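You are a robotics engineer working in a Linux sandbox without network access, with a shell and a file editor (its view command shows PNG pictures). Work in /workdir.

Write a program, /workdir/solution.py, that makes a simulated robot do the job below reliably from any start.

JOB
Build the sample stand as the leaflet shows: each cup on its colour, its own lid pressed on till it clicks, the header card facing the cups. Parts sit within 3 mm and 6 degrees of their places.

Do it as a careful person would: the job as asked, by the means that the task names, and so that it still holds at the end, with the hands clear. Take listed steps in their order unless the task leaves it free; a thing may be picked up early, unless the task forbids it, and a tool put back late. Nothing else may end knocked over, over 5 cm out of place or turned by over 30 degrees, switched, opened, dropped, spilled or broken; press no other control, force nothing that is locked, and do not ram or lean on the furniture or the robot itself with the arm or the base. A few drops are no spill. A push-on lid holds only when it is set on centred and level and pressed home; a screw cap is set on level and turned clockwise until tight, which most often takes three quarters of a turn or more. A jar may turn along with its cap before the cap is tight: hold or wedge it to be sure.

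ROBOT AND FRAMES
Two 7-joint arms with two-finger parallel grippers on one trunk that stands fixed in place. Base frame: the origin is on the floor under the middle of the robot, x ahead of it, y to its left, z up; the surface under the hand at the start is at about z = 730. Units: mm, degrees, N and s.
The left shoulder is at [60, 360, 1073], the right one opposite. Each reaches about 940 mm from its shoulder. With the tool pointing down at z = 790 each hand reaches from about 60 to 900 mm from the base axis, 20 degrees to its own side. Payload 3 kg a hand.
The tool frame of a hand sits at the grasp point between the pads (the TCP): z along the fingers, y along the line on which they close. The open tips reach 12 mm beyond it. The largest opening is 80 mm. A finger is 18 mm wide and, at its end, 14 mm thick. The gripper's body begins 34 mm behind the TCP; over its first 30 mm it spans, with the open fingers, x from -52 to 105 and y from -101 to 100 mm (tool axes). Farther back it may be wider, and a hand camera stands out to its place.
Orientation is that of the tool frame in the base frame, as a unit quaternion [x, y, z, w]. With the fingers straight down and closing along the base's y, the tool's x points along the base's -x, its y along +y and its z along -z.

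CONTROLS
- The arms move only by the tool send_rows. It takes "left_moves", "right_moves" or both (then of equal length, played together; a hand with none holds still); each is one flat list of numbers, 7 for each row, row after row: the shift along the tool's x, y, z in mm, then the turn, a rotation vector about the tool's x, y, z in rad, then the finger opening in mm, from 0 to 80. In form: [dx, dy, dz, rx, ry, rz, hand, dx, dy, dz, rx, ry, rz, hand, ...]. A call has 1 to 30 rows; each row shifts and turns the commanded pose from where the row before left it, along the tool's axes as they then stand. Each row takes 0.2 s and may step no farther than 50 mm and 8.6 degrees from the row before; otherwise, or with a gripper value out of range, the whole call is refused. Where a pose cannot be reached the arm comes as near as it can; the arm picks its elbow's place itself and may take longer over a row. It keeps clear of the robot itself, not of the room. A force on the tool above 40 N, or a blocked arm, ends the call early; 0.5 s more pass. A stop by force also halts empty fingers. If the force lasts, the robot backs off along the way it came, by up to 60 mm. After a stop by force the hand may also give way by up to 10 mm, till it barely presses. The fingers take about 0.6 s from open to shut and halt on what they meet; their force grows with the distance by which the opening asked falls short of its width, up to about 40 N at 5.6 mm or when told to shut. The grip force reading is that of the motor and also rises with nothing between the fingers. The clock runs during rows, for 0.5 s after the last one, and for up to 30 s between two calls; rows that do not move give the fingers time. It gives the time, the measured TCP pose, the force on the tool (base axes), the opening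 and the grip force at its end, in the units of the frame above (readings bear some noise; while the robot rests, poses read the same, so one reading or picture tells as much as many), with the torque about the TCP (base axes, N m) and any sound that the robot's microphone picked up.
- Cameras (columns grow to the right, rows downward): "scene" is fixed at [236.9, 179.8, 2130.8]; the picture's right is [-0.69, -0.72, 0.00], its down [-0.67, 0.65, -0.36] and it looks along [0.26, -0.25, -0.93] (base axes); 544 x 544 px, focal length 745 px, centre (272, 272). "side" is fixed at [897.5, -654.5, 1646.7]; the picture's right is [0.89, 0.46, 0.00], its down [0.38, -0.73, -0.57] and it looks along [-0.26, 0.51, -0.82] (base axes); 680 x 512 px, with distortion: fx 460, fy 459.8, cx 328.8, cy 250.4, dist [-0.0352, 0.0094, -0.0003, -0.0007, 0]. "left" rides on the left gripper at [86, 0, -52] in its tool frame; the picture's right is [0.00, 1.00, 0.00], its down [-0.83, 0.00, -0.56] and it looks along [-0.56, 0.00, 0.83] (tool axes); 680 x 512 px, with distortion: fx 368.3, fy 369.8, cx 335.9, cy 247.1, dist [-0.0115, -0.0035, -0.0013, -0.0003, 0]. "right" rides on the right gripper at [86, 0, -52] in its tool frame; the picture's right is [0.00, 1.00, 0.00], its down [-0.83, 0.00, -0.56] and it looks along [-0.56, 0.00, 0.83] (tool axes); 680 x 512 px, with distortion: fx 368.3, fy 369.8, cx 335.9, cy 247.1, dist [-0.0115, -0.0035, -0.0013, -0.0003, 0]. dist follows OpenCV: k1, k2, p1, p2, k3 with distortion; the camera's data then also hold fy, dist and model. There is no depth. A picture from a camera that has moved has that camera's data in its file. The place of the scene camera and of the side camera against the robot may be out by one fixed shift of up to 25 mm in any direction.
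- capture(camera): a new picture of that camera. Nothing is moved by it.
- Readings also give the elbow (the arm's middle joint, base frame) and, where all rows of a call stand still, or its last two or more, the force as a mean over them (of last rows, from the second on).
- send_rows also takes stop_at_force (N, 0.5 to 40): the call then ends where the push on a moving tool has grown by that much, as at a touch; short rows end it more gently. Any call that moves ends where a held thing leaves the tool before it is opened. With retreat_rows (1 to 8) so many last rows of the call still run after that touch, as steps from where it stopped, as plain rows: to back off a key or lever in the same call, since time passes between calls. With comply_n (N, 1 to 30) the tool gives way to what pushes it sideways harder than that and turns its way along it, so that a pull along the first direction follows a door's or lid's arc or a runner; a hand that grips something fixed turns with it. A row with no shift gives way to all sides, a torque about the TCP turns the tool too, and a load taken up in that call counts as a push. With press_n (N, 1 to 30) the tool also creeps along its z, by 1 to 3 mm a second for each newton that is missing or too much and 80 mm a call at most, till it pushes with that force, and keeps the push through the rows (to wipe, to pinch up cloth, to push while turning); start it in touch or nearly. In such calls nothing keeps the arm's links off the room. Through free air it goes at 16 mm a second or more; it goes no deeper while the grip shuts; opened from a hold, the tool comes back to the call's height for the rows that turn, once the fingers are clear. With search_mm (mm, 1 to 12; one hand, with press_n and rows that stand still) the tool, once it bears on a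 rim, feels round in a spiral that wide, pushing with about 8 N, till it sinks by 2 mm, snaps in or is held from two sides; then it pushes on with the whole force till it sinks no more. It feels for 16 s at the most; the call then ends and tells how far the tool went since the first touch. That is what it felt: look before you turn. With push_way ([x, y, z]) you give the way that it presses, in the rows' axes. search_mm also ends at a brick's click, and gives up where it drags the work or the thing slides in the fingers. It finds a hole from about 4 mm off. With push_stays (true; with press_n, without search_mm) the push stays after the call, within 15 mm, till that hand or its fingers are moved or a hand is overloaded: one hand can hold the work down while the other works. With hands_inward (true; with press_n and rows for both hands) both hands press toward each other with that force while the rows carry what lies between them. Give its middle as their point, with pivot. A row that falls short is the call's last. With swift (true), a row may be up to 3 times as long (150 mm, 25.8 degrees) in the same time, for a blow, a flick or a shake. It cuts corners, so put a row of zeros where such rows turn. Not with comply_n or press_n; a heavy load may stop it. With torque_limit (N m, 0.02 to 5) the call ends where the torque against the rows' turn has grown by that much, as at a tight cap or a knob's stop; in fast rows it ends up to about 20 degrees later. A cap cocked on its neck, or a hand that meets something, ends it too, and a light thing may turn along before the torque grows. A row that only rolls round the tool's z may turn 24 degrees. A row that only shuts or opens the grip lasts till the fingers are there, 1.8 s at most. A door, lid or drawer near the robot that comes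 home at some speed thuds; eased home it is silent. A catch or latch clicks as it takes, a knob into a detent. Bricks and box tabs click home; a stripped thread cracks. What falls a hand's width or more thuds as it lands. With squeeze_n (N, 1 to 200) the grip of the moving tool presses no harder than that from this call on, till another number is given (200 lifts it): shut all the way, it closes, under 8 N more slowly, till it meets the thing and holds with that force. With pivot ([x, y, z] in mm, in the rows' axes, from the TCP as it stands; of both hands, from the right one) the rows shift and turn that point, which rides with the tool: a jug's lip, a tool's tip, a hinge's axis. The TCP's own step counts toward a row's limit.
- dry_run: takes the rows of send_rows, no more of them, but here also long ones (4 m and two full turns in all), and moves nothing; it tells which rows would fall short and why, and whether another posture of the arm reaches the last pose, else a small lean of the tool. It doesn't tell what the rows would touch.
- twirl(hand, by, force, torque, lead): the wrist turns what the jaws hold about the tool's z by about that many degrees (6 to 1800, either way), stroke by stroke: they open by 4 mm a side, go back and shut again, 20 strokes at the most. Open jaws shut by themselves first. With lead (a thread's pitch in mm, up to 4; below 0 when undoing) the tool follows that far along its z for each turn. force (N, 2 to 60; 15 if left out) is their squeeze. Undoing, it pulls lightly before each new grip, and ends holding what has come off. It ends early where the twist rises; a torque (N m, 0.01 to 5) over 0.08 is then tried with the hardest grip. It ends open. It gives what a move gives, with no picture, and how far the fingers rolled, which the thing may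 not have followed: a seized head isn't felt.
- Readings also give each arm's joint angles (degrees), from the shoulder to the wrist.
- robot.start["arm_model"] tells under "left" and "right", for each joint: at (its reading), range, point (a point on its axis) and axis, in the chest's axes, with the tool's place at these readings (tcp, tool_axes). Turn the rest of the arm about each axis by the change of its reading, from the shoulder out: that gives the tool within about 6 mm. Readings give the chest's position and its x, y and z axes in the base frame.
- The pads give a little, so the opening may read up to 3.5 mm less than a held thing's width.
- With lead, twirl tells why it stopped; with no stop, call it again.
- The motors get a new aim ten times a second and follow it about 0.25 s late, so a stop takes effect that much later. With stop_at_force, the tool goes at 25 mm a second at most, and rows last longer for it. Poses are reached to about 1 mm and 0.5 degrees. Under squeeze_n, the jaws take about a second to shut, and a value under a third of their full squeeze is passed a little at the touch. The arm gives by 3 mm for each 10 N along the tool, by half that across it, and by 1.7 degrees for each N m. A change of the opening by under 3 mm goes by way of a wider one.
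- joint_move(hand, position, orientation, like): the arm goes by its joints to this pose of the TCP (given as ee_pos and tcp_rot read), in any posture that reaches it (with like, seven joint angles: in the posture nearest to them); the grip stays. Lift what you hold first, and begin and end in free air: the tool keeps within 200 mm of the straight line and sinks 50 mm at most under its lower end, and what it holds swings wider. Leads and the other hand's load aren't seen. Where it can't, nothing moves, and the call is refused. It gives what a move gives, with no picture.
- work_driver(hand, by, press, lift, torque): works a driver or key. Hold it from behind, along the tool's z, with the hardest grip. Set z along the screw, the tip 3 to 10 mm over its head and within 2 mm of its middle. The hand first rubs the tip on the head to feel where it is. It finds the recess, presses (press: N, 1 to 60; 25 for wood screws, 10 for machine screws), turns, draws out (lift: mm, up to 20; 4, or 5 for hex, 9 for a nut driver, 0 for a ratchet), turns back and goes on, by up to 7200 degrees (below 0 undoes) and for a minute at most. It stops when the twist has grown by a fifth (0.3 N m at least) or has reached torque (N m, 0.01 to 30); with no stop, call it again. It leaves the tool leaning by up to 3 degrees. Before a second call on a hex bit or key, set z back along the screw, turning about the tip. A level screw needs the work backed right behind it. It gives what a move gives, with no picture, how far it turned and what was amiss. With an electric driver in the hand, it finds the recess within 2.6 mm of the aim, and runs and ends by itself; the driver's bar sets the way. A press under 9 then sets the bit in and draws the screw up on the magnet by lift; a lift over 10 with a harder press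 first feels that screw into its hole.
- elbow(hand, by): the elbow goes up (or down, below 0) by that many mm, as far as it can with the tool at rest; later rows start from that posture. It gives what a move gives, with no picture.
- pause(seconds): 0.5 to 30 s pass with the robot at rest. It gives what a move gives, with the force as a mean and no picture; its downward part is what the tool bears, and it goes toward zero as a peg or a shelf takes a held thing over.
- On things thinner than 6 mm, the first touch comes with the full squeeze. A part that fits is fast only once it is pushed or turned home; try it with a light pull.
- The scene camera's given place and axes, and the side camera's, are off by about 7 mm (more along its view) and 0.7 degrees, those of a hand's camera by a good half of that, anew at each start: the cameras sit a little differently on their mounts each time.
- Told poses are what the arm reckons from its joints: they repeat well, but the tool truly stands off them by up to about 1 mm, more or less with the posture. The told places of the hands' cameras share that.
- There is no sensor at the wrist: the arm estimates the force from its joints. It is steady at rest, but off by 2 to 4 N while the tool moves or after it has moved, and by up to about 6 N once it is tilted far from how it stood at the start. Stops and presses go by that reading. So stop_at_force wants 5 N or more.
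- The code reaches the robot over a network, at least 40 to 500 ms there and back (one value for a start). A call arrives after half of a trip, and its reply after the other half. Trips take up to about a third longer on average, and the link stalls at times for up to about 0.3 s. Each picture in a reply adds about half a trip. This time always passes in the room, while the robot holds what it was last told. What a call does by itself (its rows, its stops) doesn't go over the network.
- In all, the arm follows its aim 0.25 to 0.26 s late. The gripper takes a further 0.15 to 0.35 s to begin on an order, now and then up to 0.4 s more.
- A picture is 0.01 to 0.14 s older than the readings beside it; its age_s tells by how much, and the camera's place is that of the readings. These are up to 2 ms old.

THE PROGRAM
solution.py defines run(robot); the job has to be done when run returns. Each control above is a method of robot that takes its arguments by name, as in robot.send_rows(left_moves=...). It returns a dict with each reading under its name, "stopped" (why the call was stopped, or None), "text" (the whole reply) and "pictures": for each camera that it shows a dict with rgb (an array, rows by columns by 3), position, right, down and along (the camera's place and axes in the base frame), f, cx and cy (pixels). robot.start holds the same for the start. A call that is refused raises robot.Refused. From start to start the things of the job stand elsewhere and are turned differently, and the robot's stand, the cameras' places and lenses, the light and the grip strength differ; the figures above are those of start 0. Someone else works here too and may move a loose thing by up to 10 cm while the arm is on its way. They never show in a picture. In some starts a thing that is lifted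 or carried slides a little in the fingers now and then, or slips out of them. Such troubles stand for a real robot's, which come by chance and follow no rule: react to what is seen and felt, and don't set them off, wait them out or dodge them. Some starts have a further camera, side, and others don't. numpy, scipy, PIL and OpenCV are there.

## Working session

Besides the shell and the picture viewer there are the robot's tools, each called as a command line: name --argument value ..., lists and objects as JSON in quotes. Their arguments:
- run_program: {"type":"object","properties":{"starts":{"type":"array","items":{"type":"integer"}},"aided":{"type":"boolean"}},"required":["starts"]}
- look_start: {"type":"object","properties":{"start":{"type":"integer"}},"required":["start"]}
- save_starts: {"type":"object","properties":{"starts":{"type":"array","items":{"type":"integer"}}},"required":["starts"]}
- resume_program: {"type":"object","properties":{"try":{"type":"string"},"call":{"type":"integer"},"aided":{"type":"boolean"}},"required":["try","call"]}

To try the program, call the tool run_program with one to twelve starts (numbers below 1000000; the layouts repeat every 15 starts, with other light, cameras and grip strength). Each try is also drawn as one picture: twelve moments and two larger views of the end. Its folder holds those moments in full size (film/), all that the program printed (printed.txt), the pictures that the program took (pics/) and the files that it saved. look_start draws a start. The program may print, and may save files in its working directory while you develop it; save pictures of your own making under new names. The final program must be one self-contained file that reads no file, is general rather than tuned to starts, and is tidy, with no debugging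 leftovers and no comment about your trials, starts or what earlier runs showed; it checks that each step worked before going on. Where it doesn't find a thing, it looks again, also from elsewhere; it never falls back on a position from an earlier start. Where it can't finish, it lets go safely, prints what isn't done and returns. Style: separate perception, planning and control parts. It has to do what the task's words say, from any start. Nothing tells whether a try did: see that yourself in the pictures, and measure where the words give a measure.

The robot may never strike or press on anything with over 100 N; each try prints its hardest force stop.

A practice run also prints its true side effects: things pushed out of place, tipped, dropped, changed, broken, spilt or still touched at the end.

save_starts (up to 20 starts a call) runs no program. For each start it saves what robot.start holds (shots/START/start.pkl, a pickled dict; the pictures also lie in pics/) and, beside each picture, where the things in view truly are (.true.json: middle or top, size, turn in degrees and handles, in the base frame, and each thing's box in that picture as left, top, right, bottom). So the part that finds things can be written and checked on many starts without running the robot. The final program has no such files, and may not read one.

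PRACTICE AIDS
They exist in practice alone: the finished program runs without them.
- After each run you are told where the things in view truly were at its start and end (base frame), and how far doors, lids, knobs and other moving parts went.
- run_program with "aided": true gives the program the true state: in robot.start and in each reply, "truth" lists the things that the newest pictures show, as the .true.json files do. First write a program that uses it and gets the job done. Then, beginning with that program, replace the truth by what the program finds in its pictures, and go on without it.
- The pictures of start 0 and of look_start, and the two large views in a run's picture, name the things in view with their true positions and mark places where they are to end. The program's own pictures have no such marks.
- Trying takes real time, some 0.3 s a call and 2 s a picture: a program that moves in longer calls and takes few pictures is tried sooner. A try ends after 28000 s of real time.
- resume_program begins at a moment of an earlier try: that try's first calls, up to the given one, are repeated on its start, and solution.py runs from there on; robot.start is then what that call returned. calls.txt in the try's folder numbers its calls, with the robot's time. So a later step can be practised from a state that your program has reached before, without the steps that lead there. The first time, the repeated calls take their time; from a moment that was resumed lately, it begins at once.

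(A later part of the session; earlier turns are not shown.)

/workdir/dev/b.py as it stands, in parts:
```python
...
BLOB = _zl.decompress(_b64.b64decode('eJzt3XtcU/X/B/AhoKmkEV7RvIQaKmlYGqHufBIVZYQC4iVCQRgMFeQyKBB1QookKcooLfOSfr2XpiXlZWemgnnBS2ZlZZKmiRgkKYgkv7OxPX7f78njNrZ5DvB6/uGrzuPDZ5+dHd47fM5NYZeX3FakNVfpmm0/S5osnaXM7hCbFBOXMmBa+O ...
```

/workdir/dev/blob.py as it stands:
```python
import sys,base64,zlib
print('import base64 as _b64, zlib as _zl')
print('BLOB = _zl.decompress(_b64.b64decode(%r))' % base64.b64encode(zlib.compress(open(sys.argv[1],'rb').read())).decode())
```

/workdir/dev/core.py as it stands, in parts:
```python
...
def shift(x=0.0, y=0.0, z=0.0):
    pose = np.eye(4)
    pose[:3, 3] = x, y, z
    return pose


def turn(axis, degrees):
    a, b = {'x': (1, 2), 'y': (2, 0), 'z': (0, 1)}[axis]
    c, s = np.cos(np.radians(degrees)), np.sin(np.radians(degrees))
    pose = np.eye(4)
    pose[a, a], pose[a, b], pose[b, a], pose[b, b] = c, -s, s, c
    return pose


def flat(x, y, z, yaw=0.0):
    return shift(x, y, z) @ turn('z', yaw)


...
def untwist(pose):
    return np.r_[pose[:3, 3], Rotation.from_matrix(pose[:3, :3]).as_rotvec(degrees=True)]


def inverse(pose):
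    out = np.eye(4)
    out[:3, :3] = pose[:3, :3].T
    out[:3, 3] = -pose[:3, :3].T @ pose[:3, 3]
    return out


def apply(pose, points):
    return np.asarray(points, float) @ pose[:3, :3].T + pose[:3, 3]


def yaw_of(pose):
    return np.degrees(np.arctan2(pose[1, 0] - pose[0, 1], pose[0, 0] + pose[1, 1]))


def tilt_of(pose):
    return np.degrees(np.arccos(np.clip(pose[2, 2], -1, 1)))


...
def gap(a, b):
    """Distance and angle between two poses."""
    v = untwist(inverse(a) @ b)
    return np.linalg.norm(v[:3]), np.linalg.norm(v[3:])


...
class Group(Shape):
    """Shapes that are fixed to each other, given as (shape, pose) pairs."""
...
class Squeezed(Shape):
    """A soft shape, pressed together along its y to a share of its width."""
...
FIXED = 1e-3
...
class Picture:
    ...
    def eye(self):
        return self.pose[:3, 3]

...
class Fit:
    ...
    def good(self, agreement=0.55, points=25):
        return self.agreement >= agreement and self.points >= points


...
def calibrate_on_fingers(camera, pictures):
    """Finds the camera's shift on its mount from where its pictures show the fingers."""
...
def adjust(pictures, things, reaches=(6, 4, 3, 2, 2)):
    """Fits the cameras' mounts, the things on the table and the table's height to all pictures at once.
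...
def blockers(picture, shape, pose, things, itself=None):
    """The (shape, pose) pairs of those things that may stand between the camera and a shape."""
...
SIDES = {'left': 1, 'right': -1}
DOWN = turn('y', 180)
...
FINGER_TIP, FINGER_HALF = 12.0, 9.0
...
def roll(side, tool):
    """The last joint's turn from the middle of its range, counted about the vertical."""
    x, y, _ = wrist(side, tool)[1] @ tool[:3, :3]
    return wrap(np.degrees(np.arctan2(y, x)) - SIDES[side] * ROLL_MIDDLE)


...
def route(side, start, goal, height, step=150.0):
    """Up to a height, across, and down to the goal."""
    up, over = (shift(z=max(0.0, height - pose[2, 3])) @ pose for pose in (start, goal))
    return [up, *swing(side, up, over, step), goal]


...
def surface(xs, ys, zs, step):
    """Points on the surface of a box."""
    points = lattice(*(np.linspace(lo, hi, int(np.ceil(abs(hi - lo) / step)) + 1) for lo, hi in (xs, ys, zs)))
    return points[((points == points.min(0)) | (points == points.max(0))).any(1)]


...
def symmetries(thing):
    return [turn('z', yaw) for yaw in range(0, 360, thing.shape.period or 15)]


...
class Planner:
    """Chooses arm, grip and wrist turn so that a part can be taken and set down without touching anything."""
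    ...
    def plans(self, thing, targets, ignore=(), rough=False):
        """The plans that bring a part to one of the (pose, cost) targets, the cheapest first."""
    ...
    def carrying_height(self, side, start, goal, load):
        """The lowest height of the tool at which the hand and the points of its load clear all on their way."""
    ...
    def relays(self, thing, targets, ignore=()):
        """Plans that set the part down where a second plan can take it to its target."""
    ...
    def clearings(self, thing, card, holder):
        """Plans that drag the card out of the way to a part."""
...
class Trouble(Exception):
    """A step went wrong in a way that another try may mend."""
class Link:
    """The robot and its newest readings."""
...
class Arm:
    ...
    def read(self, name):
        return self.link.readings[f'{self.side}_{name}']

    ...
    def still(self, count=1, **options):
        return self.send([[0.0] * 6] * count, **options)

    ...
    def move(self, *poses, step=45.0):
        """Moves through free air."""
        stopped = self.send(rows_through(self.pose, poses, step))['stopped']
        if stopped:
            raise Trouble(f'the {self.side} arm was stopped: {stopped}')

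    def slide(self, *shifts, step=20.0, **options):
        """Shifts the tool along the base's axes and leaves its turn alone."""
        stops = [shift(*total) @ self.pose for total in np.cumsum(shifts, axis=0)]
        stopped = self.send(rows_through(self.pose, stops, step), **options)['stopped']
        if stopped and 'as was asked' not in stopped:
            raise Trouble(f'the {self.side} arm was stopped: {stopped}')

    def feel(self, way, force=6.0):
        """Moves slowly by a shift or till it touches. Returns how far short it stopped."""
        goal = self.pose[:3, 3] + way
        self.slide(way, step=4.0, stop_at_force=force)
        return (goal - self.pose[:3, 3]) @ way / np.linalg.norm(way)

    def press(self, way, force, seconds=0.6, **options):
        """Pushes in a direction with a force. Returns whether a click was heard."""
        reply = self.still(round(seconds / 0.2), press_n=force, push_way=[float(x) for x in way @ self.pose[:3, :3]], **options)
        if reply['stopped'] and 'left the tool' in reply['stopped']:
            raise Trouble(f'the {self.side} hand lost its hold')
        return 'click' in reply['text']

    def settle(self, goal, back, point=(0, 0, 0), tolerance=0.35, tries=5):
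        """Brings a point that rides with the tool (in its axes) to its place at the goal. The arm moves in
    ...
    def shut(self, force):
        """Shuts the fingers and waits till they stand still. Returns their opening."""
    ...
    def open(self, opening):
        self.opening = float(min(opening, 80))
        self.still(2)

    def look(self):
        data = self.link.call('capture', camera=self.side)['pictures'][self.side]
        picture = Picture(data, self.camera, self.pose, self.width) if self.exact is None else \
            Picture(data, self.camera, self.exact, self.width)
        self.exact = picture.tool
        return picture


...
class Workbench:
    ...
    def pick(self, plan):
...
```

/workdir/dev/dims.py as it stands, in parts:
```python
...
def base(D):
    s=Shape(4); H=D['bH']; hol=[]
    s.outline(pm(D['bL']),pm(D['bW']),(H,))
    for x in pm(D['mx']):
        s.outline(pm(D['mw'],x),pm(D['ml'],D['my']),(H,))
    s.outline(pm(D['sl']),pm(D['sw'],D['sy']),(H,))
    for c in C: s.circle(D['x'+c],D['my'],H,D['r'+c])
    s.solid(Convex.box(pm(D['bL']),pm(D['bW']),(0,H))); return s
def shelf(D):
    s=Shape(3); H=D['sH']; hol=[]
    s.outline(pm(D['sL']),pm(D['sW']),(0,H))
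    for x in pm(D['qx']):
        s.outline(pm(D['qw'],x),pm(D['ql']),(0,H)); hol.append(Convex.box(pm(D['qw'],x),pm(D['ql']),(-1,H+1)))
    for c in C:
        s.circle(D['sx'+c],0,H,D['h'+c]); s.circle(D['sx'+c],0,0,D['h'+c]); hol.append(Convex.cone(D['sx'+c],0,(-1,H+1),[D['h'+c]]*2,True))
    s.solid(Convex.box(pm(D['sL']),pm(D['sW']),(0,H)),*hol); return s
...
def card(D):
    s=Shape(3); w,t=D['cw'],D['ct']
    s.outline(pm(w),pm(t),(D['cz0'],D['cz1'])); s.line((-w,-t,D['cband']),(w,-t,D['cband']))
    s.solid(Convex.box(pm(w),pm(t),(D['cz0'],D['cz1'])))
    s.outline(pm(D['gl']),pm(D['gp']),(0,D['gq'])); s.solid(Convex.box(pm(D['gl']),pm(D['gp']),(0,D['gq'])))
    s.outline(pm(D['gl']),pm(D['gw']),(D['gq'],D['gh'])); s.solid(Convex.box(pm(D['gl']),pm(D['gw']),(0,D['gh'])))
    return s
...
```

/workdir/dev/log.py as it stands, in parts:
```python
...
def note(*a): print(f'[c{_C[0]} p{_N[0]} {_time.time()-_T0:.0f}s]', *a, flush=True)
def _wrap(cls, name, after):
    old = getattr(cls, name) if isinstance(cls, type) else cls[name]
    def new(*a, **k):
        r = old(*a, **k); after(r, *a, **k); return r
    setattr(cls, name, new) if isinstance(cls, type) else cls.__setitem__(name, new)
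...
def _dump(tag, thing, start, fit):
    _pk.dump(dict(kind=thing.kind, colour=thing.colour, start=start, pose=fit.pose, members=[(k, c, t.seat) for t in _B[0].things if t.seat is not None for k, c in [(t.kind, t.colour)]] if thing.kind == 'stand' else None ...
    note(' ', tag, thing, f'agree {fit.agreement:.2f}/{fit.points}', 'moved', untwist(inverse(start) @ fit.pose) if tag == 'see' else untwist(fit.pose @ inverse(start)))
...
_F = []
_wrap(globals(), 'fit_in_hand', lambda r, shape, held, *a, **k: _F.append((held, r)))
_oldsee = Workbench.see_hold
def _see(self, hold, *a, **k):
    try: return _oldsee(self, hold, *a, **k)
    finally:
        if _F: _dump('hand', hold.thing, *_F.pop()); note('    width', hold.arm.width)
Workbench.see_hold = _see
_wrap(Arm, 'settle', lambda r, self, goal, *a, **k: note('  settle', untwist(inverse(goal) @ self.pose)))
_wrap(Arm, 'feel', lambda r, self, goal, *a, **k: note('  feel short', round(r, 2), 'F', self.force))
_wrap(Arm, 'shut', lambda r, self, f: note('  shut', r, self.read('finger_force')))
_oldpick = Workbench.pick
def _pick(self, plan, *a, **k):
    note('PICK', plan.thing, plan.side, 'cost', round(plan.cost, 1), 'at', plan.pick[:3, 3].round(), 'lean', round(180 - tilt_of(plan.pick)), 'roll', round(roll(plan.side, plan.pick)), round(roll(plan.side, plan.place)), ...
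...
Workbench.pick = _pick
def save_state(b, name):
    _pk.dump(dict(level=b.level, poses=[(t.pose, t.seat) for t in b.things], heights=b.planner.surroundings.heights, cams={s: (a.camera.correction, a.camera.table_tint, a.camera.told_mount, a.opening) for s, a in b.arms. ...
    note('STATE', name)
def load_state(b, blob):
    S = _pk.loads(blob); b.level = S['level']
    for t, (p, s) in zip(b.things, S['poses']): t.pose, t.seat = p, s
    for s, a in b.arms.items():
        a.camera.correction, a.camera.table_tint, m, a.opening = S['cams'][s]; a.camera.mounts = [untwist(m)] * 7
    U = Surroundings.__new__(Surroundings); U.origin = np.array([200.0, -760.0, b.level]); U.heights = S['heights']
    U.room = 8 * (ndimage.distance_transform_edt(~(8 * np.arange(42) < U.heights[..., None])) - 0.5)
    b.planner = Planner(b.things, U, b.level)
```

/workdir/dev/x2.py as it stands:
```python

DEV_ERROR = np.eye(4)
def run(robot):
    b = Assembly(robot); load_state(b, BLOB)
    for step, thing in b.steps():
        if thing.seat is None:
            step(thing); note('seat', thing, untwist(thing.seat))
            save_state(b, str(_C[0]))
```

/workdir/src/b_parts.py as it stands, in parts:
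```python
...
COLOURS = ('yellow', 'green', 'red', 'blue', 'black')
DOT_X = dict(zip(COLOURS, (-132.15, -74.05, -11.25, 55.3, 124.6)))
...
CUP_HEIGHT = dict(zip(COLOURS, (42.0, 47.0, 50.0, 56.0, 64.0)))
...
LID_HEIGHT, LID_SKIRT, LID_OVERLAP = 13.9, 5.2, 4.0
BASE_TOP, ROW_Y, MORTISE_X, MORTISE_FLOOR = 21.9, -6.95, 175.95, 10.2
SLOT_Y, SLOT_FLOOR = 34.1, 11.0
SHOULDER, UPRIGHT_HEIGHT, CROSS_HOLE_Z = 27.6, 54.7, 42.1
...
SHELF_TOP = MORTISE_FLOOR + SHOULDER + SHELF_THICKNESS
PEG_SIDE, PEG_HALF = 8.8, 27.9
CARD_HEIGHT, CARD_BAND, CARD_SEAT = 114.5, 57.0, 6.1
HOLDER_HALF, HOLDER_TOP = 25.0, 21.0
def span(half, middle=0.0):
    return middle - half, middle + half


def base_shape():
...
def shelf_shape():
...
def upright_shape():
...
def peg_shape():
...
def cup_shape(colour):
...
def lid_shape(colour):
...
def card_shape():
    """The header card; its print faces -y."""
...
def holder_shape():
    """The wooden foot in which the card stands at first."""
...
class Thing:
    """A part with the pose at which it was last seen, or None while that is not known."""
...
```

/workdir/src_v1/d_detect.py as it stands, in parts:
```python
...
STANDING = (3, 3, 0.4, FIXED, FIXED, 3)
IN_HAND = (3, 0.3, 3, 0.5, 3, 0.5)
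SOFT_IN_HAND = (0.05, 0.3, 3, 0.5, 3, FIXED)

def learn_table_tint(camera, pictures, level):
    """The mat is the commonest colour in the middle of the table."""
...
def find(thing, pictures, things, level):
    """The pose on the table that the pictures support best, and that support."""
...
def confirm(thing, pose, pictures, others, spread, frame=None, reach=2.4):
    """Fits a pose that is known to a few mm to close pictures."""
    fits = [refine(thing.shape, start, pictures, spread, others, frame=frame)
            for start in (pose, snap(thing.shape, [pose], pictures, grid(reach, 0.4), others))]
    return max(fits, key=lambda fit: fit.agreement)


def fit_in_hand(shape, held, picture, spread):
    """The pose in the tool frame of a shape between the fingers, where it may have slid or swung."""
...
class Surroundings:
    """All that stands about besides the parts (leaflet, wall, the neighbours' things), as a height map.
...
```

```bash
cd /workdir; cat > src/g_job.py <<'EOF'


# ======================================================================================
# The job: keeping track of the parts, and taking and setting them down
# ======================================================================================

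TABLE, TRAVEL_HEIGHT = 730.0, 215.0
PARKING = (400, 520, 1020, 0)
SURVEY = ((400, 400, 1000, 0), (400, 110, 1000, 0), (650, 110, 1000, 0), (650, 400, 1000, 0),
          (810, 430, 1040, -90), (560, 300, 960, -90), (660, 170, 980, -165))
SECOND_LOOK = ((420, 300, 960, -165), (560, 420, 960, -165), (720, 300, 1000, 0), (520, 250, 960, 45), (720, 150, 1000, -90))
SQUEEZES = {'upright': (30,), 'shelf': (200,), 'peg': (20,), 'cup': (1.5, 2.5, 3.5, 4.5), 'lid': (20,), 'card': (30,)}
UP = np.array([0.0, 0.0, 1.0])


def mirrored(side, x, y, z, yaw):
    """A pose of the left hand, pointing down, or its mirror image for the right one."""
    return flat(x, SIDES[side] * y, z, SIDES[side] * yaw) @ DOWN


def raised(pose, height):
    return shift(z=height) @ pose


def misfit(thing, pose, goal):
    """How far any point of a part is from where it would be at the goal."""
    if not thing.shape.period:
        goal = goal @ turn('z', yaw_of(inverse(goal) @ pose))
    corners = thing.shape.corners()
    return np.linalg.norm(apply(pose, corners) - apply(goal, corners), axis=1).max()


@dataclass
class Hold:
    """A part between an arm's fingers: its pose in the tool frame, where it came from, and the shift
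    that frees it from the opening into which it is going."""
    arm: Arm
    thing: Thing
    held: np.ndarray
    width: float
    origin: np.ndarray
    way_out: np.ndarray = None

    @property
    def pose(self):
        return self.arm.pose @ self.held

    @property
    def shape(self):
        if self.thing.kind != 'cup':
            return self.thing.shape
        return Squeezed(self.thing.shape, min(1.0, (self.arm.width + 1) / self.width))

    @property
    def filled(self):
        """Whether the fingers stand as far apart as the part asks."""
        return 0.75 * self.width - 1.5 < self.arm.width < self.width + 2

    def tool_for(self, pose):
        return pose @ inverse(self.held)


class Workbench:
    """What is where, and the looking and moving that all steps share."""

    def __init__(self, robot):
        link = Link(robot)
        self.arms = {side: Arm(link, side) for side in SIDES}
        self.base, self.shelf = Thing('base', base_shape()), Thing('shelf', shelf_shape())
        self.card, self.holder = Thing('card', card_shape()), Thing('holder', holder_shape())
        self.uprights = [Thing('upright', upright_shape()) for _ in range(2)]
        self.pegs = [Thing('peg', peg_shape()) for _ in range(2)]
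        self.cups = [Thing('cup', cup_shape(colour), colour) for colour in COLOURS]
        self.lids = [Thing('lid', lid_shape(colour), colour) for colour in COLOURS]
        self.parts = [self.base, self.shelf, self.card, *self.cups, *self.uprights, *self.lids, *self.pegs]
        self.things = [*self.parts, self.holder]
        self.level, self.planner, self.hold, self.holder_home = TABLE, None, None, None

    # ---- seeing ----

    def tour(self, views):
        """Pictures of the table from both hands."""
        pictures = []
        for arm in self.arms.values():
            own = []
            for view in views:
                self.travel(arm, mirrored(arm.side, *view))
                own.append(arm.look())
            if arm.camera.table_tint is None:
                calibrate_on_fingers(arm.camera, own[:3])
                learn_table_tint(arm.camera, own, self.level)
            pictures += own
        return pictures

    def survey(self):
        """Finds the stand and all loose parts anew, and maps what else stands about."""
        loose = [thing for thing in self.parts if thing.seat is None and thing is not self.base]
        for thing in loose:
            thing.pose = None
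        pictures = []
        for views in (SURVEY, SECOND_LOOK):
            pictures += self.tour(views)
            self.find_stand(pictures)
            for thing in loose:
                if thing.pose is None:
                    self.find_loose(thing, pictures)
            if all(thing.pose is not None for thing in self.parts):
                break
        if self.base.pose is None:
            raise Trouble('the base is not to be seen')
        stand = self.stand()
        self.level += adjust(pictures, [stand] + [t for t in (*loose, self.holder) if t.pose is not None])
        self.move_stand(stand.pose)
        self.planner = Planner(self.things, Surroundings(pictures, self.things, self.level), self.level)

    def find_stand(self, pictures):
        stand = self.stand()
        backing, stand.pose = find(stand, pictures, [], self.level)
        if backing > 0.3:
            self.level += adjust(pictures, [stand], (10, 8, 6, 4, 3, 2))
            self.move_stand(stand.pose)

    def find_loose(self, thing, pictures):
        backing, pose = find(thing, pictures, [t for t in self.things if t is not self.holder or thing is not self.card], self.level)
        if backing > 0.3:
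            thing.pose = pose
            if thing is self.card:
                self.holder.pose = raised(pose, -CARD_SEAT)
                self.holder_home = self.holder.pose if self.holder_home is None else self.holder_home

    def stand(self):
        """The base with all that is mounted on it."""
        members = [(self.base.shape, np.eye(4))] + [(t.shape, t.seat) for t in self.things if t.seat is not None]
        return Thing('stand', Group(members), pose=self.base.pose)

    def move_stand(self, pose):
        self.base.pose = pose
        for thing in self.things:
            if thing.seat is not None:
                thing.pose = pose @ thing.seat

    def see(self, thing, pose, picture, spread):
        return confirm(thing, pose, [picture], blockers(picture, thing.shape, pose, self.things, thing), spread)

    def see_hold_and_stand(self):
        picture = self.see_hold()
        others = [(self.hold.shape, picture.hand @ self.hold.held)]
        fit = confirm(self.stand(), self.base.pose, [picture], others, STAND_AT_REST)
        if not fit.good(0.4):
            raise Trouble('the stand is not where it was')
        self.move_stand(fit.pose)

    def see_hold(self):
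        hold, picture = self.hold, self.hold.arm.look()
        fit = fit_in_hand(hold.shape, hold.held, picture, SOFT_IN_HAND if hold.thing.kind == 'cup' else IN_HAND)
        if not (hold.filled and fit.good(0.4)):
            raise Trouble(f'the {hold.thing} is not in the fingers as it was taken')
        hold.held = fit.pose
        return picture

    # ---- moving ----

    def travel(self, arm, goal):
        for other in self.arms.values():
            if other is not arm:
                self.park(other)
        if self.hold is None:
            arm.move(*route(arm.side, arm.pose, goal, self.level + TRAVEL_HEIGHT))
        else:
            load = apply(self.hold.held, surface(*np.sort(self.hold.thing.shape.corners(), axis=0)[[0, -1]].T, 12))
            height = self.planner.carrying_height(arm.side, arm.pose, goal, load)
            arm.move(*route(arm.side, arm.pose, goal, height), step=30)

    def park(self, arm):
        goal = mirrored(arm.side, *PARKING)
        if gap(arm.pose, goal)[0] > 30:
            arm.move(*route(arm.side, arm.pose, goal, self.level + TRAVEL_HEIGHT))

    def take(self, thing, pick):
        """Looks at the part from near by, brings the fingers round it and shuts them."""
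        arm = self.arms[pick.side]
        arm.opening = pick.opening
        self.travel(arm, raised(pick.tool, 65))
        fit = self.see(thing, thing.pose, arm.look(), STANDING)
        if not fit.good():
            raise Trouble(f'the {thing} is not where it was')
        correction = fit.pose @ inverse(thing.pose)
        tool, thing.pose = correction @ pick.tool, fit.pose
        clear = apply(thing.pose, thing.shape.corners())[:, 2].max() - tool[2, 3] + FINGER_TIP + 8
        arm.move(raised(tool, clear + 12), step=20)
        arm.settle(raised(tool, clear), 6 * UP, tolerance=0.8, tries=2)
        if arm.feel(UP * (tool - arm.pose)[2, 3], 7) > 2.5:
            raise Trouble(f'the fingers met something on the way to the {thing}')
        if pick.second is not None:
            arm.move(correction @ pick.second, step=3)
        for force in SQUEEZES[thing.kind]:
            if arm.shut(force) < pick.grip.width - 3.5:
                break
        hold = Hold(arm, thing, inverse(pick.grip.tool), pick.grip.width, thing.pose)
        if not hold.filled:
            raise Trouble(f'the fingers missed the {thing}')
        self.hold, thing.pose, thing.seat = hold, None, None

    def lift(self):
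        self.hold.arm.slide(25 * self.hold.pose[:3, 2], step=8)

    def let_go(self):
        hold, self.hold = self.hold, None
        hold.thing.pose = hold.pose
        hold.arm.open(hold.width + 8)
        hold.arm.slide(20 * UP, step=8)
        hold.arm.slide(40 * UP)

    def lag(self, goal, way):
        """How far the held part still is from a pose, along a direction."""
        return (goal - self.hold.pose)[:3, 3] @ way

    def insert(self, goal, way, depth, point=(0, 0, 0), beyond=2.0):
        """Pushes the held part home along a direction; its opening begins so far before the goal."""
        hold, arm = self.hold, self.hold.arm
        arm.settle(shift(*-(depth + 3) * way) @ hold.tool_for(goal), -6 * way, apply(hold.held, point))
        hold.way_out = -(depth + 6) * way
        arm.feel((self.lag(goal, way) + beyond) * way)
        for _ in range(2):
            if self.lag(goal, way) > 1.5:
                arm.press(way, 9, search_mm=3)

    def back_out(self):
        way_out, self.hold.way_out = self.hold.way_out, None
        if way_out is not None:
            self.hold.arm.slide(way_out, step=6, comply_n=4)

    def set_down(self, pose):
        hold = self.hold
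        self.travel(hold.arm, raised(hold.tool_for(pose), 30))
        if hold.thing is self.card:
            self.insert(pose, -UP, HOLDER_TOP - CARD_SEAT)
        else:
            hold.arm.feel((self.lag(pose, -UP) + 1) * -UP, 5)
        self.let_go()
        hold.thing.pose = flat(*hold.thing.pose[:2, 3], pose[2, 3], yaw_of(hold.thing.pose))

    def relay(self, plan):
        self.take(plan.thing, plan.pick)
        self.lift()
        self.see_hold()
        self.set_down(plan.target)

    def drag(self, plan):
        """Drags the card along in its holder."""
        self.take(self.card, plan.pick)
        hold = self.hold
        hold.arm.move(*(raised(hold.tool_for(pose), 2.5) for pose in [hold.origin, *plan.path]), step=8)
        hold.arm.slide(-2 * UP)
        self.let_go()
        self.card.pose = flat(*self.card.pose[:2, 3], self.level + CARD_SEAT, yaw_of(self.card.pose))
        self.holder.pose = raised(self.card.pose, -CARD_SEAT)

    def fetch(self, thing, seats, ignore=()):
        """Takes the part so that it can go to one of the seats. Returns that seat."""
        if thing.pose is None:
            raise Trouble(f'the {thing} is not to be seen')
        targets = [(self.base.pose @ seat @ symmetry, 0) for seat in seats for symmetry in symmetries(thing)]
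        for _ in range(4):
            if plans := self.planner.plans(thing, targets, ignore):
                self.take(thing, plans[0].pick)
                self.lift()
                return inverse(self.base.pose) @ plans[0].target
            if plans := self.planner.relays(thing, targets, ignore):
                self.relay(plans[0])
            elif plans := self.planner.clearings(thing, self.card, self.holder):
                self.drag(plans[0])
            else:
                break
        raise Trouble(f'no hand can take the {thing} to its place')

    def free_hands(self):
        """Puts back what a hand still holds, and raises both hands."""
        if self.hold is not None:
            self.hold.arm.still(4)
            if self.hold.filled:
                self.back_out()
                self.set_down(self.hold.origin)
            self.hold = None
        for arm in self.arms.values():
            if arm.opening == 0:
                arm.open(arm.width + 10)
            self.park(arm)
EOF
cat > src/h_steps.py <<'EOF'


# ======================================================================================
# The job: the leaflet's steps
# ======================================================================================

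class Assembly(Workbench):

    def hover(self, seat, offset):
        """Carries the held part to an offset from its seat, and measures both part and stand there."""
        self.travel(self.hold.arm, shift(*offset) @ self.hold.tool_for(self.base.pose @ seat))
        self.see_hold_and_stand()
        return self.base.pose @ seat

    def mount(self, seat, offset, set_in, spread):
        """Sets the held part in its seat, and lets go only when it is seen to sit right."""
        hold, thing = self.hold, self.hold.thing
        for _ in range(3):
            felt_right = set_in(self.hover(seat, offset))
            self.see_hold_and_stand()
            if felt_right is not False and misfit(thing, hold.pose, self.base.pose @ seat) < 2.5:
                break
            self.back_out()
        else:
            raise Trouble(f'the {thing} does not go into its place')
        self.let_go()
        fit = self.see(thing, thing.pose, hold.arm.look(), spread)
        if not fit.good(0.4) or misfit(thing, fit.pose, self.base.pose @ seat) > 3:
            raise Trouble(f'the {thing} has not stayed in its place')
        thing.pose, thing.seat = fit.pose, inverse(self.base.pose) @ fit.pose

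    def plug(self, seat, depth, spread=SEATED):
        self.mount(seat, (depth + 15) * UP, lambda goal: self.insert(goal, -UP, depth), spread)

    @staticmethod
    def vacant(seats, things):
        return [seat for seat in seats if all(t.seat is None or gap(seat, t.seat)[0] > 50 for t in things)]

    def fit_upright(self, upright):
        seats = [flat(x, ROW_Y, MORTISE_FLOOR) for x in span(MORTISE_X)]
        self.plug(self.fetch(upright, self.vacant(seats, self.uprights)), BASE_TOP - MORTISE_FLOOR)

    def fit_shelf(self, shelf):
        first, second = sorted((apply(t.seat, [0, 0, SHOULDER]) for t in self.uprights), key=lambda point: point[0])
        x, y, _ = second - first
        seat = flat(*(first + second)[:2] / 2, MORTISE_FLOOR + SHOULDER, np.degrees(np.arctan2(y, x)))
        self.plug(self.fetch(shelf, [seat], self.uprights), UPRIGHT_HEIGHT - SHOULDER, (1, 1, 2, 1, 1, 0.5))

    def fit_peg(self, peg):
        seats = [flat(*t.seat[:2, 3], MORTISE_FLOOR + CROSS_HOLE_Z - PEG_SIDE / 2, yaw_of(t.seat)) for t in self.uprights]
        seat = self.fetch(peg, self.vacant(seats, self.pegs), [self.shelf, *self.uprights])
        way, depth = (self.base.pose @ seat)[:3, 1], PEG_HALF + 11
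        self.mount(seat, 8 * UP - (depth + 9) * way, lambda goal: self.insert(goal, way, depth, (0, PEG_HALF, 0), -0.3), SEATED)

    def place_cup(self, cup):
        seat = self.fetch(cup, [flat(*apply(self.shelf.seat, [DOT_X[cup.colour], 0, 0])[:2], BASE_TOP)], [self.shelf])
        self.mount(seat, (SHELF_TOP - BASE_TOP + 15) * UP, self.lower_cup, ROUND_SEATED)

    def lower_cup(self, goal):
        hold, depth = self.hold, SHELF_TOP - BASE_TOP
        hold.arm.settle(raised(hold.tool_for(goal), depth + 3), 6 * UP, hold.held[:3, 3], 0.6)
        hold.way_out = (depth + 6) * UP
        hold.arm.feel(self.lag(goal, -UP) * -UP)

    def press_lid(self, lid):
        cup, height = self.cups[COLOURS.index(lid.colour)], CUP_HEIGHT[lid.colour]
        seat = self.fetch(lid, [flat(*apply(cup.seat, [0, 0, height])[:2], BASE_TOP + height - LID_OVERLAP)], [cup])
        self.mount(seat, (LID_OVERLAP + 20) * UP, self.snap_lid, ROUND_SEATED)

    def snap_lid(self, goal):
        hold = self.hold
        hold.arm.settle(raised(hold.tool_for(goal), LID_OVERLAP + 3), 6 * UP, hold.held[:3, 3])
        hold.way_out = (LID_OVERLAP + 6) * UP
        hold.arm.feel(-12 * UP, 5)
        return any(hold.arm.press(-UP, force, 1.6) for force in (6, 12, 18, 24, 30))

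    def fit_card(self, card):
        self.plug(self.fetch(card, [shift(0, SLOT_Y, SLOT_FLOOR)], [self.holder]), BASE_TOP - SLOT_FLOOR)

    def steps(self):
        return ([(self.fit_upright, t) for t in self.uprights] + [(self.fit_shelf, self.shelf)]
                + [(self.fit_peg, t) for t in self.pegs] + [(self.place_cup, t) for t in self.cups]
                + [(self.press_lid, t) for t in self.lids] + [(self.fit_card, self.card)])

    def attempt(self, step, thing):
        """Does a step. After any trouble it frees the hands, looks over the table again and starts afresh."""
        for tries_left in range(4, -1, -1):
            try:
                if self.planner is None:
                    self.survey()
                return step(thing)
            except Trouble as trouble:
                print(f'Trouble: {trouble}.')
                self.free_hands()
                self.planner = None
                if not tries_left:
                    raise


def run(robot):
    job = Assembly(robot)
    try:
        for step, thing in job.steps():
            if thing.seat is None:
                job.attempt(step, thing)
        job.free_hands()
    except (Trouble, robot.Refused) as trouble:
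        print(f'Stopped: {trouble}.')
    missing = [str(thing) for _, thing in job.steps() if thing.seat is None]
    print(f'Not in place: {", ".join(missing)}.' if missing else 'The stand is built.')
EOF
python3 - <<'EOF'
import re
p='/workdir/src/d_detect.py'; s=open(p).read()
s=s.replace("IN_HAND = (3, 0.3, 3, 0.5, 3, 0.5)\n","STAND_AT_REST = (1, 1, 0.4, 0.03, 0.03, 0.2)\nSEATED = (2, 2, 3, 2, 2, 2)\nROUND_SEATED = (2, 2, 2, 2, 2, FIXED)\nIN_HAND = (3, 0.3, 3, 0.5, 3, 0.5)\n",1)
open(p,'w').write(s)
p='/workdir/dev/log.py'; s=open(p).read()
i=s.index("_oldsee = Workbench.see_hold"); j=s.index("_wrap(Arm, 'settle'")
s=s[:i]+'''_oldsee = Workbench.see_hold
def _see(self, *a, **k):
    hold = self.hold
    try: return _oldsee(self, *a, **k)
    finally:
        if _F: _dump('hand', hold.thing, *_F.pop()); note('    width', hold.arm.width)
Workbench.see_hold = _see
_wrap(globals(), 'misfit', lambda r, thing, pose, goal: note('  misfit', thing, round(r, 2), untwist(inverse(goal) @ pose)))
_wrap(globals(), 'find', lambda r, thing, *a: note('  find', thing, round(r[0], 2), None if r[1] is None else (r[1][:3, 3].round(1), round(yaw_of(r[1]), 1))))
_wrap(Arm, 'press', lambda r, self, way, force, *a, **k: note('  press', force, r, self.pose[:3, 3], 'F', self.force, 'w', self.width))
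'''+s[j:]
i=s.index("_oldpick = Workbench.pick"); j=s.index("def save_state")
s=s[:i]+'''_oldtake = Workbench.take
def _take(self, thing, pick):
    note('TAKE', thing, pick.side, 'cost', round(pick.cost, 1), 'at', pick.tool[:3, 3].round(), 'lean', round(180 - tilt_of(pick.tool)), 'roll', round(roll(pick.side, pick.tool)), 'w', pick.grip.width, round(pick.opening), 'rough' if pick.grip.rough else '', 'TIP' if pick.second is not None else '')
    return _oldtake(self, thing, pick)
Workbench.take = _take
_wrap(Assembly, 'attempt', lambda r, self, step, thing: save_state(self, str(_C[0])))
_wrap(Workbench, 'survey', lambda r, self: save_state(self, str(_C[0])))
'''+s[j:]
s=s.replace("dict(level=b.level, poses","dict(level=b.level, home=b.holder_home, poses").replace("b.level = S['level']","b.level = S['level']; b.holder_home = S.get('home', S['poses'][-1][0])")
open(p,'w').write(s)
open('/workdir/dev/x2.py','w').write('''
_oldinit = Assembly.__init__
def _init(self, robot):
    _oldinit(self, robot); load_state(self, BLOB)
Assembly.__init__ = _init
''')
EOF
python3 dev/blob.py runs/013_start8/state_63.pkl > dev/b.py; dev/build.sh dev/log.py dev/b.py dev/x2.py; echo ok
```

```text
ok
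```

resume_program --try "013_start8" --call 135

```text
start 8: the program ran to its end; ended at 530 s after 160 calls; force stops 1, the hardest at 40 N; side effects: ss lid yellow is still touched; picture: runs/019_start8/film.png
truly, at the start (base frame, mm): sample stand base middle [589.0, 15.0, 741.0], turned -90.0 degrees; holed shelf middle [703.0, -22.0, 734.0], turned -90.0 degrees; wooden upright middle [781.0, 161.0, 758.0], turned -78.0 degrees; dark cross peg middle [782.0, 91.0, 734.0], turned -96.0 degrees; wooden upright middle [658.0, 367.0, 758.0], turned 100.0 degrees; dark cross peg middle [778.0, -195.0, 734.0], turned 178.0 degrees; header card middle [881.0, -260.0, 793.0], turned -85.0 degrees; yellow sample cup middle [645.0, 269.0, 751.0], turned -175.0 degrees; green sample cup middle [431.0, -6.0, 753.0], turned 155.0 degrees; red sample cup middle [863.0, 345.0, 755.0], turned -24.0 degrees; blue sample cup middle [462.0, 263.0, 758.0], turned -75.0 degrees; black sample cup middle [545.0, 422.0, 762.0], turned -43.0 degrees; yellow cup lid middle [459.0, -282.0, 737.0], turned -125.0 degrees; green cup lid middle [747.0, -324.0, 737.0], turned 67.0 degrees; red cup lid middle [428.0, -196.0, 737.0], turned -117.0 degrees; blue cup lid middle [630.0, -346.0, 737.0], turned 89.0 degrees
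truly, at the end (base frame, mm): sample stand base middle [590.0, 15.0, 741.0], turned -90.0 degrees; holed shelf middle [583.0, 16.0, 772.0], turned -90.0 degrees; wooden upright middle [583.0, 192.0, 768.0], turned -90.0 degrees; dark cross peg middle [587.0, -160.0, 781.0], turned -90.0 degrees; wooden upright middle [584.0, -161.0, 768.0], turned 90.0 degrees; dark cross peg middle [584.0, 192.0, 781.0], turned -90.0 degrees; header card middle [881.0, -260.0, 793.0], turned -85.0 degrees; yellow sample cup middle [456.0, -283.0, 751.0], turned 78.0 degrees; green sample cup middle [583.0, 90.0, 775.0], turned 157.0 degrees; red sample cup middle [583.0, 27.0, 777.0], turned -54.0 degrees; blue sample cup middle [584.0, -40.0, 780.0], turned -75.0 degrees; black sample cup middle [584.0, -109.0, 784.0], turned -43.0 degrees; yellow cup lid middle [456.0, -283.0, 775.0], turned 128.0 degrees; green cup lid middle [747.0, -324.0, 737.0], turned 67.0 degrees; red cup lid middle [428.0, -196.0, 737.0], turned -117.0 degrees; blue cup lid middle [630.0, -346.0, 737.0], turned 89.0 degrees
 ]
[c128 p24 336s]     width 43.7
[c128 p24 337s]   see stand agree 0.59/424 moved [-0.2   0.13  0.02  0.01 -0.   -0.05]
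[c134 p24 347s]   settle [ 0.04 -0.14 -0.14 -0.04 -0.17 -0.1 ]
[c135 p24 350s]   send_rows {'stop_at_force': 5} stopped in row 3 (right hand): touch
[c135 p24 350s]   feel short 3.9 F [-1.1  0.   0.7]
[c136 p24 358s]   press 6 False [582.4 148.9 799.9] F [-2.  -1.9 10. ] w 43.7
[c137 p24 366s]   press 12 False [582.5 148.9 799.7] F [-3.4 -1.1 11.5] w 43.7
[c138 p24 373s]   press 18 False [582.5 149.  799.8] F [-4.8 -3.6 18.5] w 43.7
[c139 p24 382s]   press 24 False [582.6 149.1 799.8] F [-5.9 -6.2 23.7] w 43.7
[c140 p24 391s]   press 30 False [582.9 149.2 800. ] F [-8.1 -9.4 31.6] w 43.7
[c141 p25 394s]   hand yellow lid agree 0.77/137 moved [ 0.    0.06 -0.08 -0.05  0.31  0.  ]
[c141 p25 394s]     width 43.7
[c141 p25 394s]   see stand agree 0.49/397 moved [ 0.02  0.12 -0.21  0.   -0.    0.05]
[c144 p26 405s]   hand yellow lid agree 0.72/137 moved [ 0.06 -0.05  0.04  0.03 -0.26 -0.  ]
[c144 p26 405s]     width 43.7
[c144 p26 405s]   see stand agree 0.61/422 moved [-0.43 -0.   -0.08 -0.   -0.   -0.  ]
[c150 p26 415s]   settle [-0.21 -0.1   0.31 -0.06 -0.13 -0.06]
[c151 p26 418s]   send_rows {'stop_at_force': 5} stopped in row 3 (right hand): touch
[c151 p26 418s]   feel short 4.7 F [-1.5 -1.   1.1]
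[c152 p26 425s]   press 6 False [582.3 148.6 799.5] F [-2.2 -1.3  5.8] w 43.7
[c153 p26 432s]   press 12 False [582.7 149.1 800.1] F [-3.3 -2.5 12.8] w 43.7
[c154 p26 438s]   press 18 False [582.8 149.1 800. ] F [-4.1 -5.5 17.5] w 43.7
[c155 p26 446s]   press 24 False [583.  149.3 800. ] F [-7.1 -8.2 25.7] w 43.7
[c156 p26 453s]   press 30 False [583.3 149.6 800.1] F [-7.7 -8.4 29.6] w 43.7
[c157 p27 455s]   hand yellow lid agree 0.75/137 moved [-0.12  0.07  0.03 -0.04  0.32  0.  ]
[c157 p27 455s]     width 43.7
[c157 p27 456s]   see stand agree 0.54/392 moved [-0.36  0.35 -0.16 -0.01 -0.   -0.02]
Trouble: the yellow lid does not go into its place.
[c160 p27 473s]   send_rows {} stops so far: 1, the hardest at 40 N | stopped in row 20 (right hand): the force on the tool passed its limit at 40 N (the readings are from after the stop); the commanded pose is now the measured one
Stopped: the right arm was stopped: stopped in row 20 (right hand): the force on the tool passed its limit at 40 N (the readings are from after the stop); the commanded pose is now the measured one.
Not in place: yellow lid, green lid, red lid, blue lid, black lid, card.
```

```bash
cd /workdir; ls runs | tail -3; cut -c1-220 runs/019_start8/printed.txt | sed -n '1,400p' | grep -v "settle" | head -170
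```

```text
017_start8
018_start8
019_start8
[c0 p0 1s] TAKE yellow cup left cost 0.0 at [645. 269. 769.] lean 0 roll -51 w 40.8 55  
[c2 p1 8s]   see yellow cup agree 0.82/195 moved [ 0.14 -0.26 -0.13  0.   -0.    0.  ]
[c6 p1 13s]   feel short -0.49 F [0.1 0.  1.5]
[c7 p1 16s]   send_rows {'squeeze_n': 1.5} stopped in row 2 (left hand): the held thing left the tool; the commanded pose is now the measured one
[c9 p1 21s]   shut 37.2 1.5
[c12 p2 29s]   hand yellow cup agree 0.71/184 moved [ 0.   -0.03  0.23 -0.53  0.   -0.  ]
[c12 p2 29s]     width 37.2
[c12 p2 29s]   see stand agree 0.67/555 moved [-0.4   1.15 -0.13  0.01  0.02  0.23]
[c15 p2 37s]   feel short 0.13 F [ 0.6 -0.3  1. ]
[c16 p3 39s]   hand yellow cup agree 0.55/184 moved [ 0.61  0.06 -1.16  0.09 -2.48 -0.  ]
[c16 p3 39s]     width 37.2
[c16 p3 40s]   see stand agree 0.49/396 moved [ 0.12 -0.32  0.13  0.   -0.   -0.1 ]
[c16 p3 40s]   misfit yellow cup 2.35 [ 1.24  0.08  1.32 -0.1  -2.62  0.18]
[c20 p4 47s]   see yellow cup agree 0.76/139 moved [-1.17  0.1  -1.14  0.09  1.56 -0.  ]
[c20 p4 47s]   misfit yellow cup 0.83 [ 0.12  0.18  0.13 -0.01 -1.06  0.18]
[c20 p4 47s] STATE 20
[c20 p4 48s] TAKE green cup left cost 0.0 at [432.  -6. 773.] lean 0 roll 29 w 45.4 59  
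[c22 p5 53s]   see green cup agree 0.82/199 moved [ 0.18 -0.19  0.04  0.    0.    0.  ]
[c25 p5 58s]   feel short -0.36 F [ 1.6 -1.2  1.1]
[c27 p5 63s]   shut 40.8 1.8
[c30 p6 73s]   hand green cup agree 0.62/188 moved [-0.6   0.01 -0.16 -0.   -2.08  0.  ]
[c30 p6 73s]     width 40.8
[c30 p6 73s]   see stand agree 0.76/625 moved [ 0.2   0.33 -0.17 -0.    0.01  0.14]
[c34 p6 82s]   feel short -0.85 F [ 0.4 -0.3  2.4]
[c35 p7 84s]   hand green cup agree 0.48/188 moved [-0.59 -0.04 -0.49 -0.   -2.66  0.  ]
[c35 p7 84s]     width 40.8
[c35 p7 84s]   see stand agree 0.65/391 moved [-0.34 -0.06 -0.21 -0.   -0.    0.02]
[c35 p7 84s]   misfit green cup 2.36 [ 2.15  0.03 -0.16 -0.14 -2.58  0.27]
[c39 p8 92s]   see green cup agree 0.80/148 moved [-1.4  -0.05  0.71 -0.18  1.28 -0.  ]
[c39 p8 92s]   misfit green cup 1.13 [ 0.72 -0.03  0.48 -0.33 -1.3   0.26]
[c39 p8 92s] STATE 39
[c39 p8 92s] TAKE red cup left cost 2.3 at [863. 346. 777.] lean 8 roll 14 w 50.0 64  
[c41 p9 98s]   see red cup agree 0.82/201 moved [-0.07  0.12 -0.01  0.    0.    0.01]
[c45 p9 102s]   feel short -0.61 F [ 0.3 -0.6  1.2]
[c47 p9 107s]   shut 49.1 0.9
[c49 p9 111s]   shut 47.9 1.7
[c52 p9 118s]   shut 46.2 1.4
[c55 p10 129s]   hand red cup agree 0.71/192 moved [-0.61  0.   -0.05  0.14 -0.23 -0.  ]
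[c55 p10 129s]     width 46.2
[c55 p10 129s]   see stand agree 0.73/558 moved [ 0.12  0.15  0.43  0.   -0.01  0.  ]
[c57 p10 134s]   feel short 0.25 F [ 0.1 -0.9  0.9]
[c58 p11 137s]   hand red cup agree 0.47/191 moved [-0.01 -0.06 -0.01  0.1  -0.03 -0.  ]
[c58 p11 137s]     width 46.2
[c58 p11 137s]   see stand agree 0.73/380 moved [-0.3  -0.33 -0.21 -0.01  0.01 -0.02]
[c58 p11 137s]   misfit red cup 0.7 [ 0.54 -0.41  0.02 -0.33 -0.3  -0.1 ]
[c62 p12 145s]   see red cup agree 0.78/148 moved [-0.77  0.52 -0.16  0.45  0.41  0.  ]
[c62 p12 145s]   misfit red cup 0.32 [-0.22  0.12 -0.15  0.12  0.1  -0.1 ]
[c62 p12 145s] STATE 62
[c62 p12 146s] TAKE blue cup left cost 0.0 at [462. 263. 782.] lean 0 roll -2 w 52.8 67  
[c64 p13 150s]   see blue cup agree 0.80/202 moved [ 0.17 -0.23 -0.15  0.    0.    0.  ]
[c68 p13 155s]   feel short -0.17 F [ 0.8 -0.7  1.3]
[c70 p13 159s]   shut 51.0 1.4
[c72 p13 163s]   shut 51.2 1.8
[c74 p13 168s]   shut 50.2 1.9
[c77 p13 174s]   shut 45.2 2.5
[c80 p14 186s]   hand blue cup agree 0.71/189 moved [ 1.79  0.08  1.04  0.36 -0.91  0.  ]
[c80 p14 186s]     width 45.2
[c80 p14 186s]   see stand agree 0.70/522 moved [ 0.07  0.06  0.18  0.01 -0.01  0.06]
[c83 p14 196s]   feel short 0.86 F [-0.2 -0.7  5.4]
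[c84 p15 198s]   hand blue cup agree 0.61/189 moved [-0.   -0.01 -0.39  0.11 -0.25  0.  ]
[c84 p15 198s]     width 45.4
[c84 p15 199s]   see stand agree 0.68/404 moved [-0.05 -0.24 -0.21 -0.   -0.01  0.1 ]
[c84 p15 199s]   misfit blue cup 1.61 [ 0.56 -0.44  1.37  0.07 -0.21 -0.2 ]
[c88 p16 208s]   see blue cup agree 0.81/164 moved [ 0.18  0.41 -0.51  0.1  -0.33 -0.  ]
[c88 p16 208s]   misfit blue cup 1.3 [ 0.75 -0.03  0.87  0.17 -0.54 -0.2 ]
[c88 p16 208s] STATE 88
[c88 p16 209s] TAKE black cup left cost 0.0 at [545. 423. 790.] lean 0 roll -67 w 56.0 70  
[c90 p17 214s]   see black cup agree 0.84/208 moved [ 0.21 -0.85 -0.35  0.   -0.    0.  ]
[c93 p17 218s]   feel short 0.03 F [1.3 0.4 0.7]
[c94 p17 221s]   send_rows {'squeeze_n': 1.5} stopped in row 2 (left hand): the held thing left the tool; the commanded pose is now the measured one
[c95 p17 224s]   shut 52.5 0.6
[c97 p17 228s]   shut 52.0 1.5
[c100 p18 241s]   hand black cup agree 0.59/196 moved [-0.62  0.    0.5  -0.02 -0.2   0.  ]
[c100 p18 241s]     width 52.0
[c100 p18 241s]   see stand agree 0.86/317 moved [ 0.25  0.58 -0.26 -0.    0.   -0.25]
[c102 p18 247s]   feel short 0.65 F [1.  0.  1.1]
[c103 p19 249s]   hand black cup agree 0.54/196 moved [-0.01  0.   -0.27  0.07 -0.28  0.  ]
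[c103 p19 249s]     width 52.0
[c103 p19 249s]   see stand agree 0.60/262 moved [ 0.12  0.02  0.06 -0.01  0.   -0.03]
[c103 p19 249s]   misfit black cup 1.28 [ 0.29  0.05  1.05  0.17 -0.4   0.12]
[c107 p20 255s]   see black cup agree 0.78/162 moved [ 0.13 -0.   -0.59 -0.12 -0.27  0.  ]
[c107 p20 255s]   misfit black cup 0.84 [ 0.42  0.05  0.46  0.05 -0.67  0.12]
[c107 p20 255s] STATE 107
[c107 p20 256s] TAKE yellow lid right cost 0.0 at [ 459. -281.  743.] lean 0 roll 48 w 43.8 58  
[c110 p21 265s]   see yellow lid agree 0.91/159 moved [ 0.08  0.08 -0.01 -0.    0.   -0.  ]
[c113 p21 269s]   feel short -0.21 F [-1.5  0.7  0. ]
[c114 p21 271s]   shut 43.9 17.5
[c117 p22 280s]   hand yellow lid agree 0.80/137 moved [-0.2   0.11 -0.23  0.29 -0.19 -0.  ]
[c117 p22 280s]     width 43.9
[c117 p22 280s]   see stand agree 0.79/447 moved [-0.28 -1.13  0.04  0.01 -0.   -0.01]
[c119 p22 285s]   send_rows {'stop_at_force': 5} stopped in row 4 (right hand): touch
[c119 p22 285s]   feel short 5.1 F [-1.6 -2.3  3. ]
[c120 p22 292s]   press 6 False [582.2 148.6 802. ] F [-0.8 -1.7  5.3] w 43.9
[c121 p22 298s]   send_rows {'press_n': 12} heard: snap
[c121 p22 298s]   press 12 False [582.  148.5 800.8] F [-2.4 -4.3 11.4] w 43.9
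[c122 p22 305s]   press 18 False [582.1 148.6 800.1] F [-3.7 -4.9 18.7] w 43.7
[c123 p22 315s]   press 24 False [582.3 148.8 800. ] F [-6.5 -8.4 22.9] w 43.7
[c124 p22 324s]   press 30 False [582.9 149.  799.9] F [ -9.3 -11.   32.1] w 43.7
[c125 p23 326s]   hand yellow lid agree 0.76/137 moved [ 0.25 -0.03 -1.63 -0.11  0.21 -0.  ]
[c125 p23 326s]     width 43.7
[c125 p23 326s]   see stand agree 0.43/395 moved [-0.12  0.06 -0.    0.01 -0.   -0.04]
[c128 p24 336s]   hand yellow lid agree 0.73/137 moved [ 0.12 -0.08  0.02 -0.04 -0.33 -0.  ]
[c128 p24 336s]     width 43.7
[c128 p24 337s]   see stand agree 0.59/424 moved [-0.2   0.13  0.02  0.01 -0.   -0.05]
[c135 p24 350s]   send_rows {'stop_at_force': 5} stopped in row 3 (right hand): touch
[c135 p24 350s]   feel short 3.9 F [-1.1  0.   0.7]
[c136 p24 358s]   press 6 False [582.4 148.9 799.9] F [-2.  -1.9 10. ] w 43.7
[c137 p24 366s]   press 12 False [582.5 148.9 799.7] F [-3.4 -1.1 11.5] w 43.7
[c138 p24 373s]   press 18 False [582.5 149.  799.8] F [-4.8 -3.6 18.5] w 43.7
[c139 p24 382s]   press 24 False [582.6 149.1 799.8] F [-5.9 -6.2 23.7] w 43.7
[c140 p24 391s]   press 30 False [582.9 149.2 800. ] F [-8.1 -9.4 31.6] w 43.7
[c141 p25 394s]   hand yellow lid agree 0.77/137 moved [ 0.    0.06 -0.08 -0.05  0.31  0.  ]
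[c141 p25 394s]     width 43.7
[c141 p25 394s]   see stand agree 0.49/397 moved [ 0.02  0.12 -0.21  0.   -0.    0.05]
[c144 p26 405s]   hand yellow lid agree 0.72/137 moved [ 0.06 -0.05  0.04  0.03 -0.26 -0.  ]
[c144 p26 405s]     width 43.7
[c144 p26 405s]   see stand agree 0.61/422 moved [-0.43 -0.   -0.08 -0.   -0.   -0.  ]
[c151 p26 418s]   send_rows {'stop_at_force': 5} stopped in row 3 (right hand): touch
[c151 p26 418s]   feel short 4.7 F [-1.5 -1.   1.1]
[c152 p26 425s]   press 6 False [582.3 148.6 799.5] F [-2.2 -1.3  5.8] w 43.7
[c153 p26 432s]   press 12 False [582.7 149.1 800.1] F [-3.3 -2.5 12.8] w 43.7
[c154 p26 438s]   press 18 False [582.8 149.1 800. ] F [-4.1 -5.5 17.5] w 43.7
[c155 p26 446s]   press 24 False [583.  149.3 800. ] F [-7.1 -8.2 25.7] w 43.7
[c156 p26 453s]   press 30 False [583.3 149.6 800.1] F [-7.7 -8.4 29.6] w 43.7
[c157 p27 455s]   hand yellow lid agree 0.75/137 moved [-0.12  0.07  0.03 -0.04  0.32  0.  ]
[c157 p27 455s]     width 43.7
[c157 p27 456s]   see stand agree 0.54/392 moved [-0.36  0.35 -0.16 -0.01 -0.   -0.02]
Trouble: the yellow lid does not go into its place.
[c160 p27 473s]   send_rows {} stops so far: 1, the hardest at 40 N | stopped in row 20 (right hand): the force on the tool passed its limit at 40 N (the readings are from after the stop); the commanded pose is now the m
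Stopped: the right arm was stopped: stopped in row 20 (right hand): the force on the tool passed its limit at 40 N (the readings are from after the stop); the commanded pose is now the measured one.
Not in place: yellow lid, green lid, red lid, blue lid, black lid, card.
```

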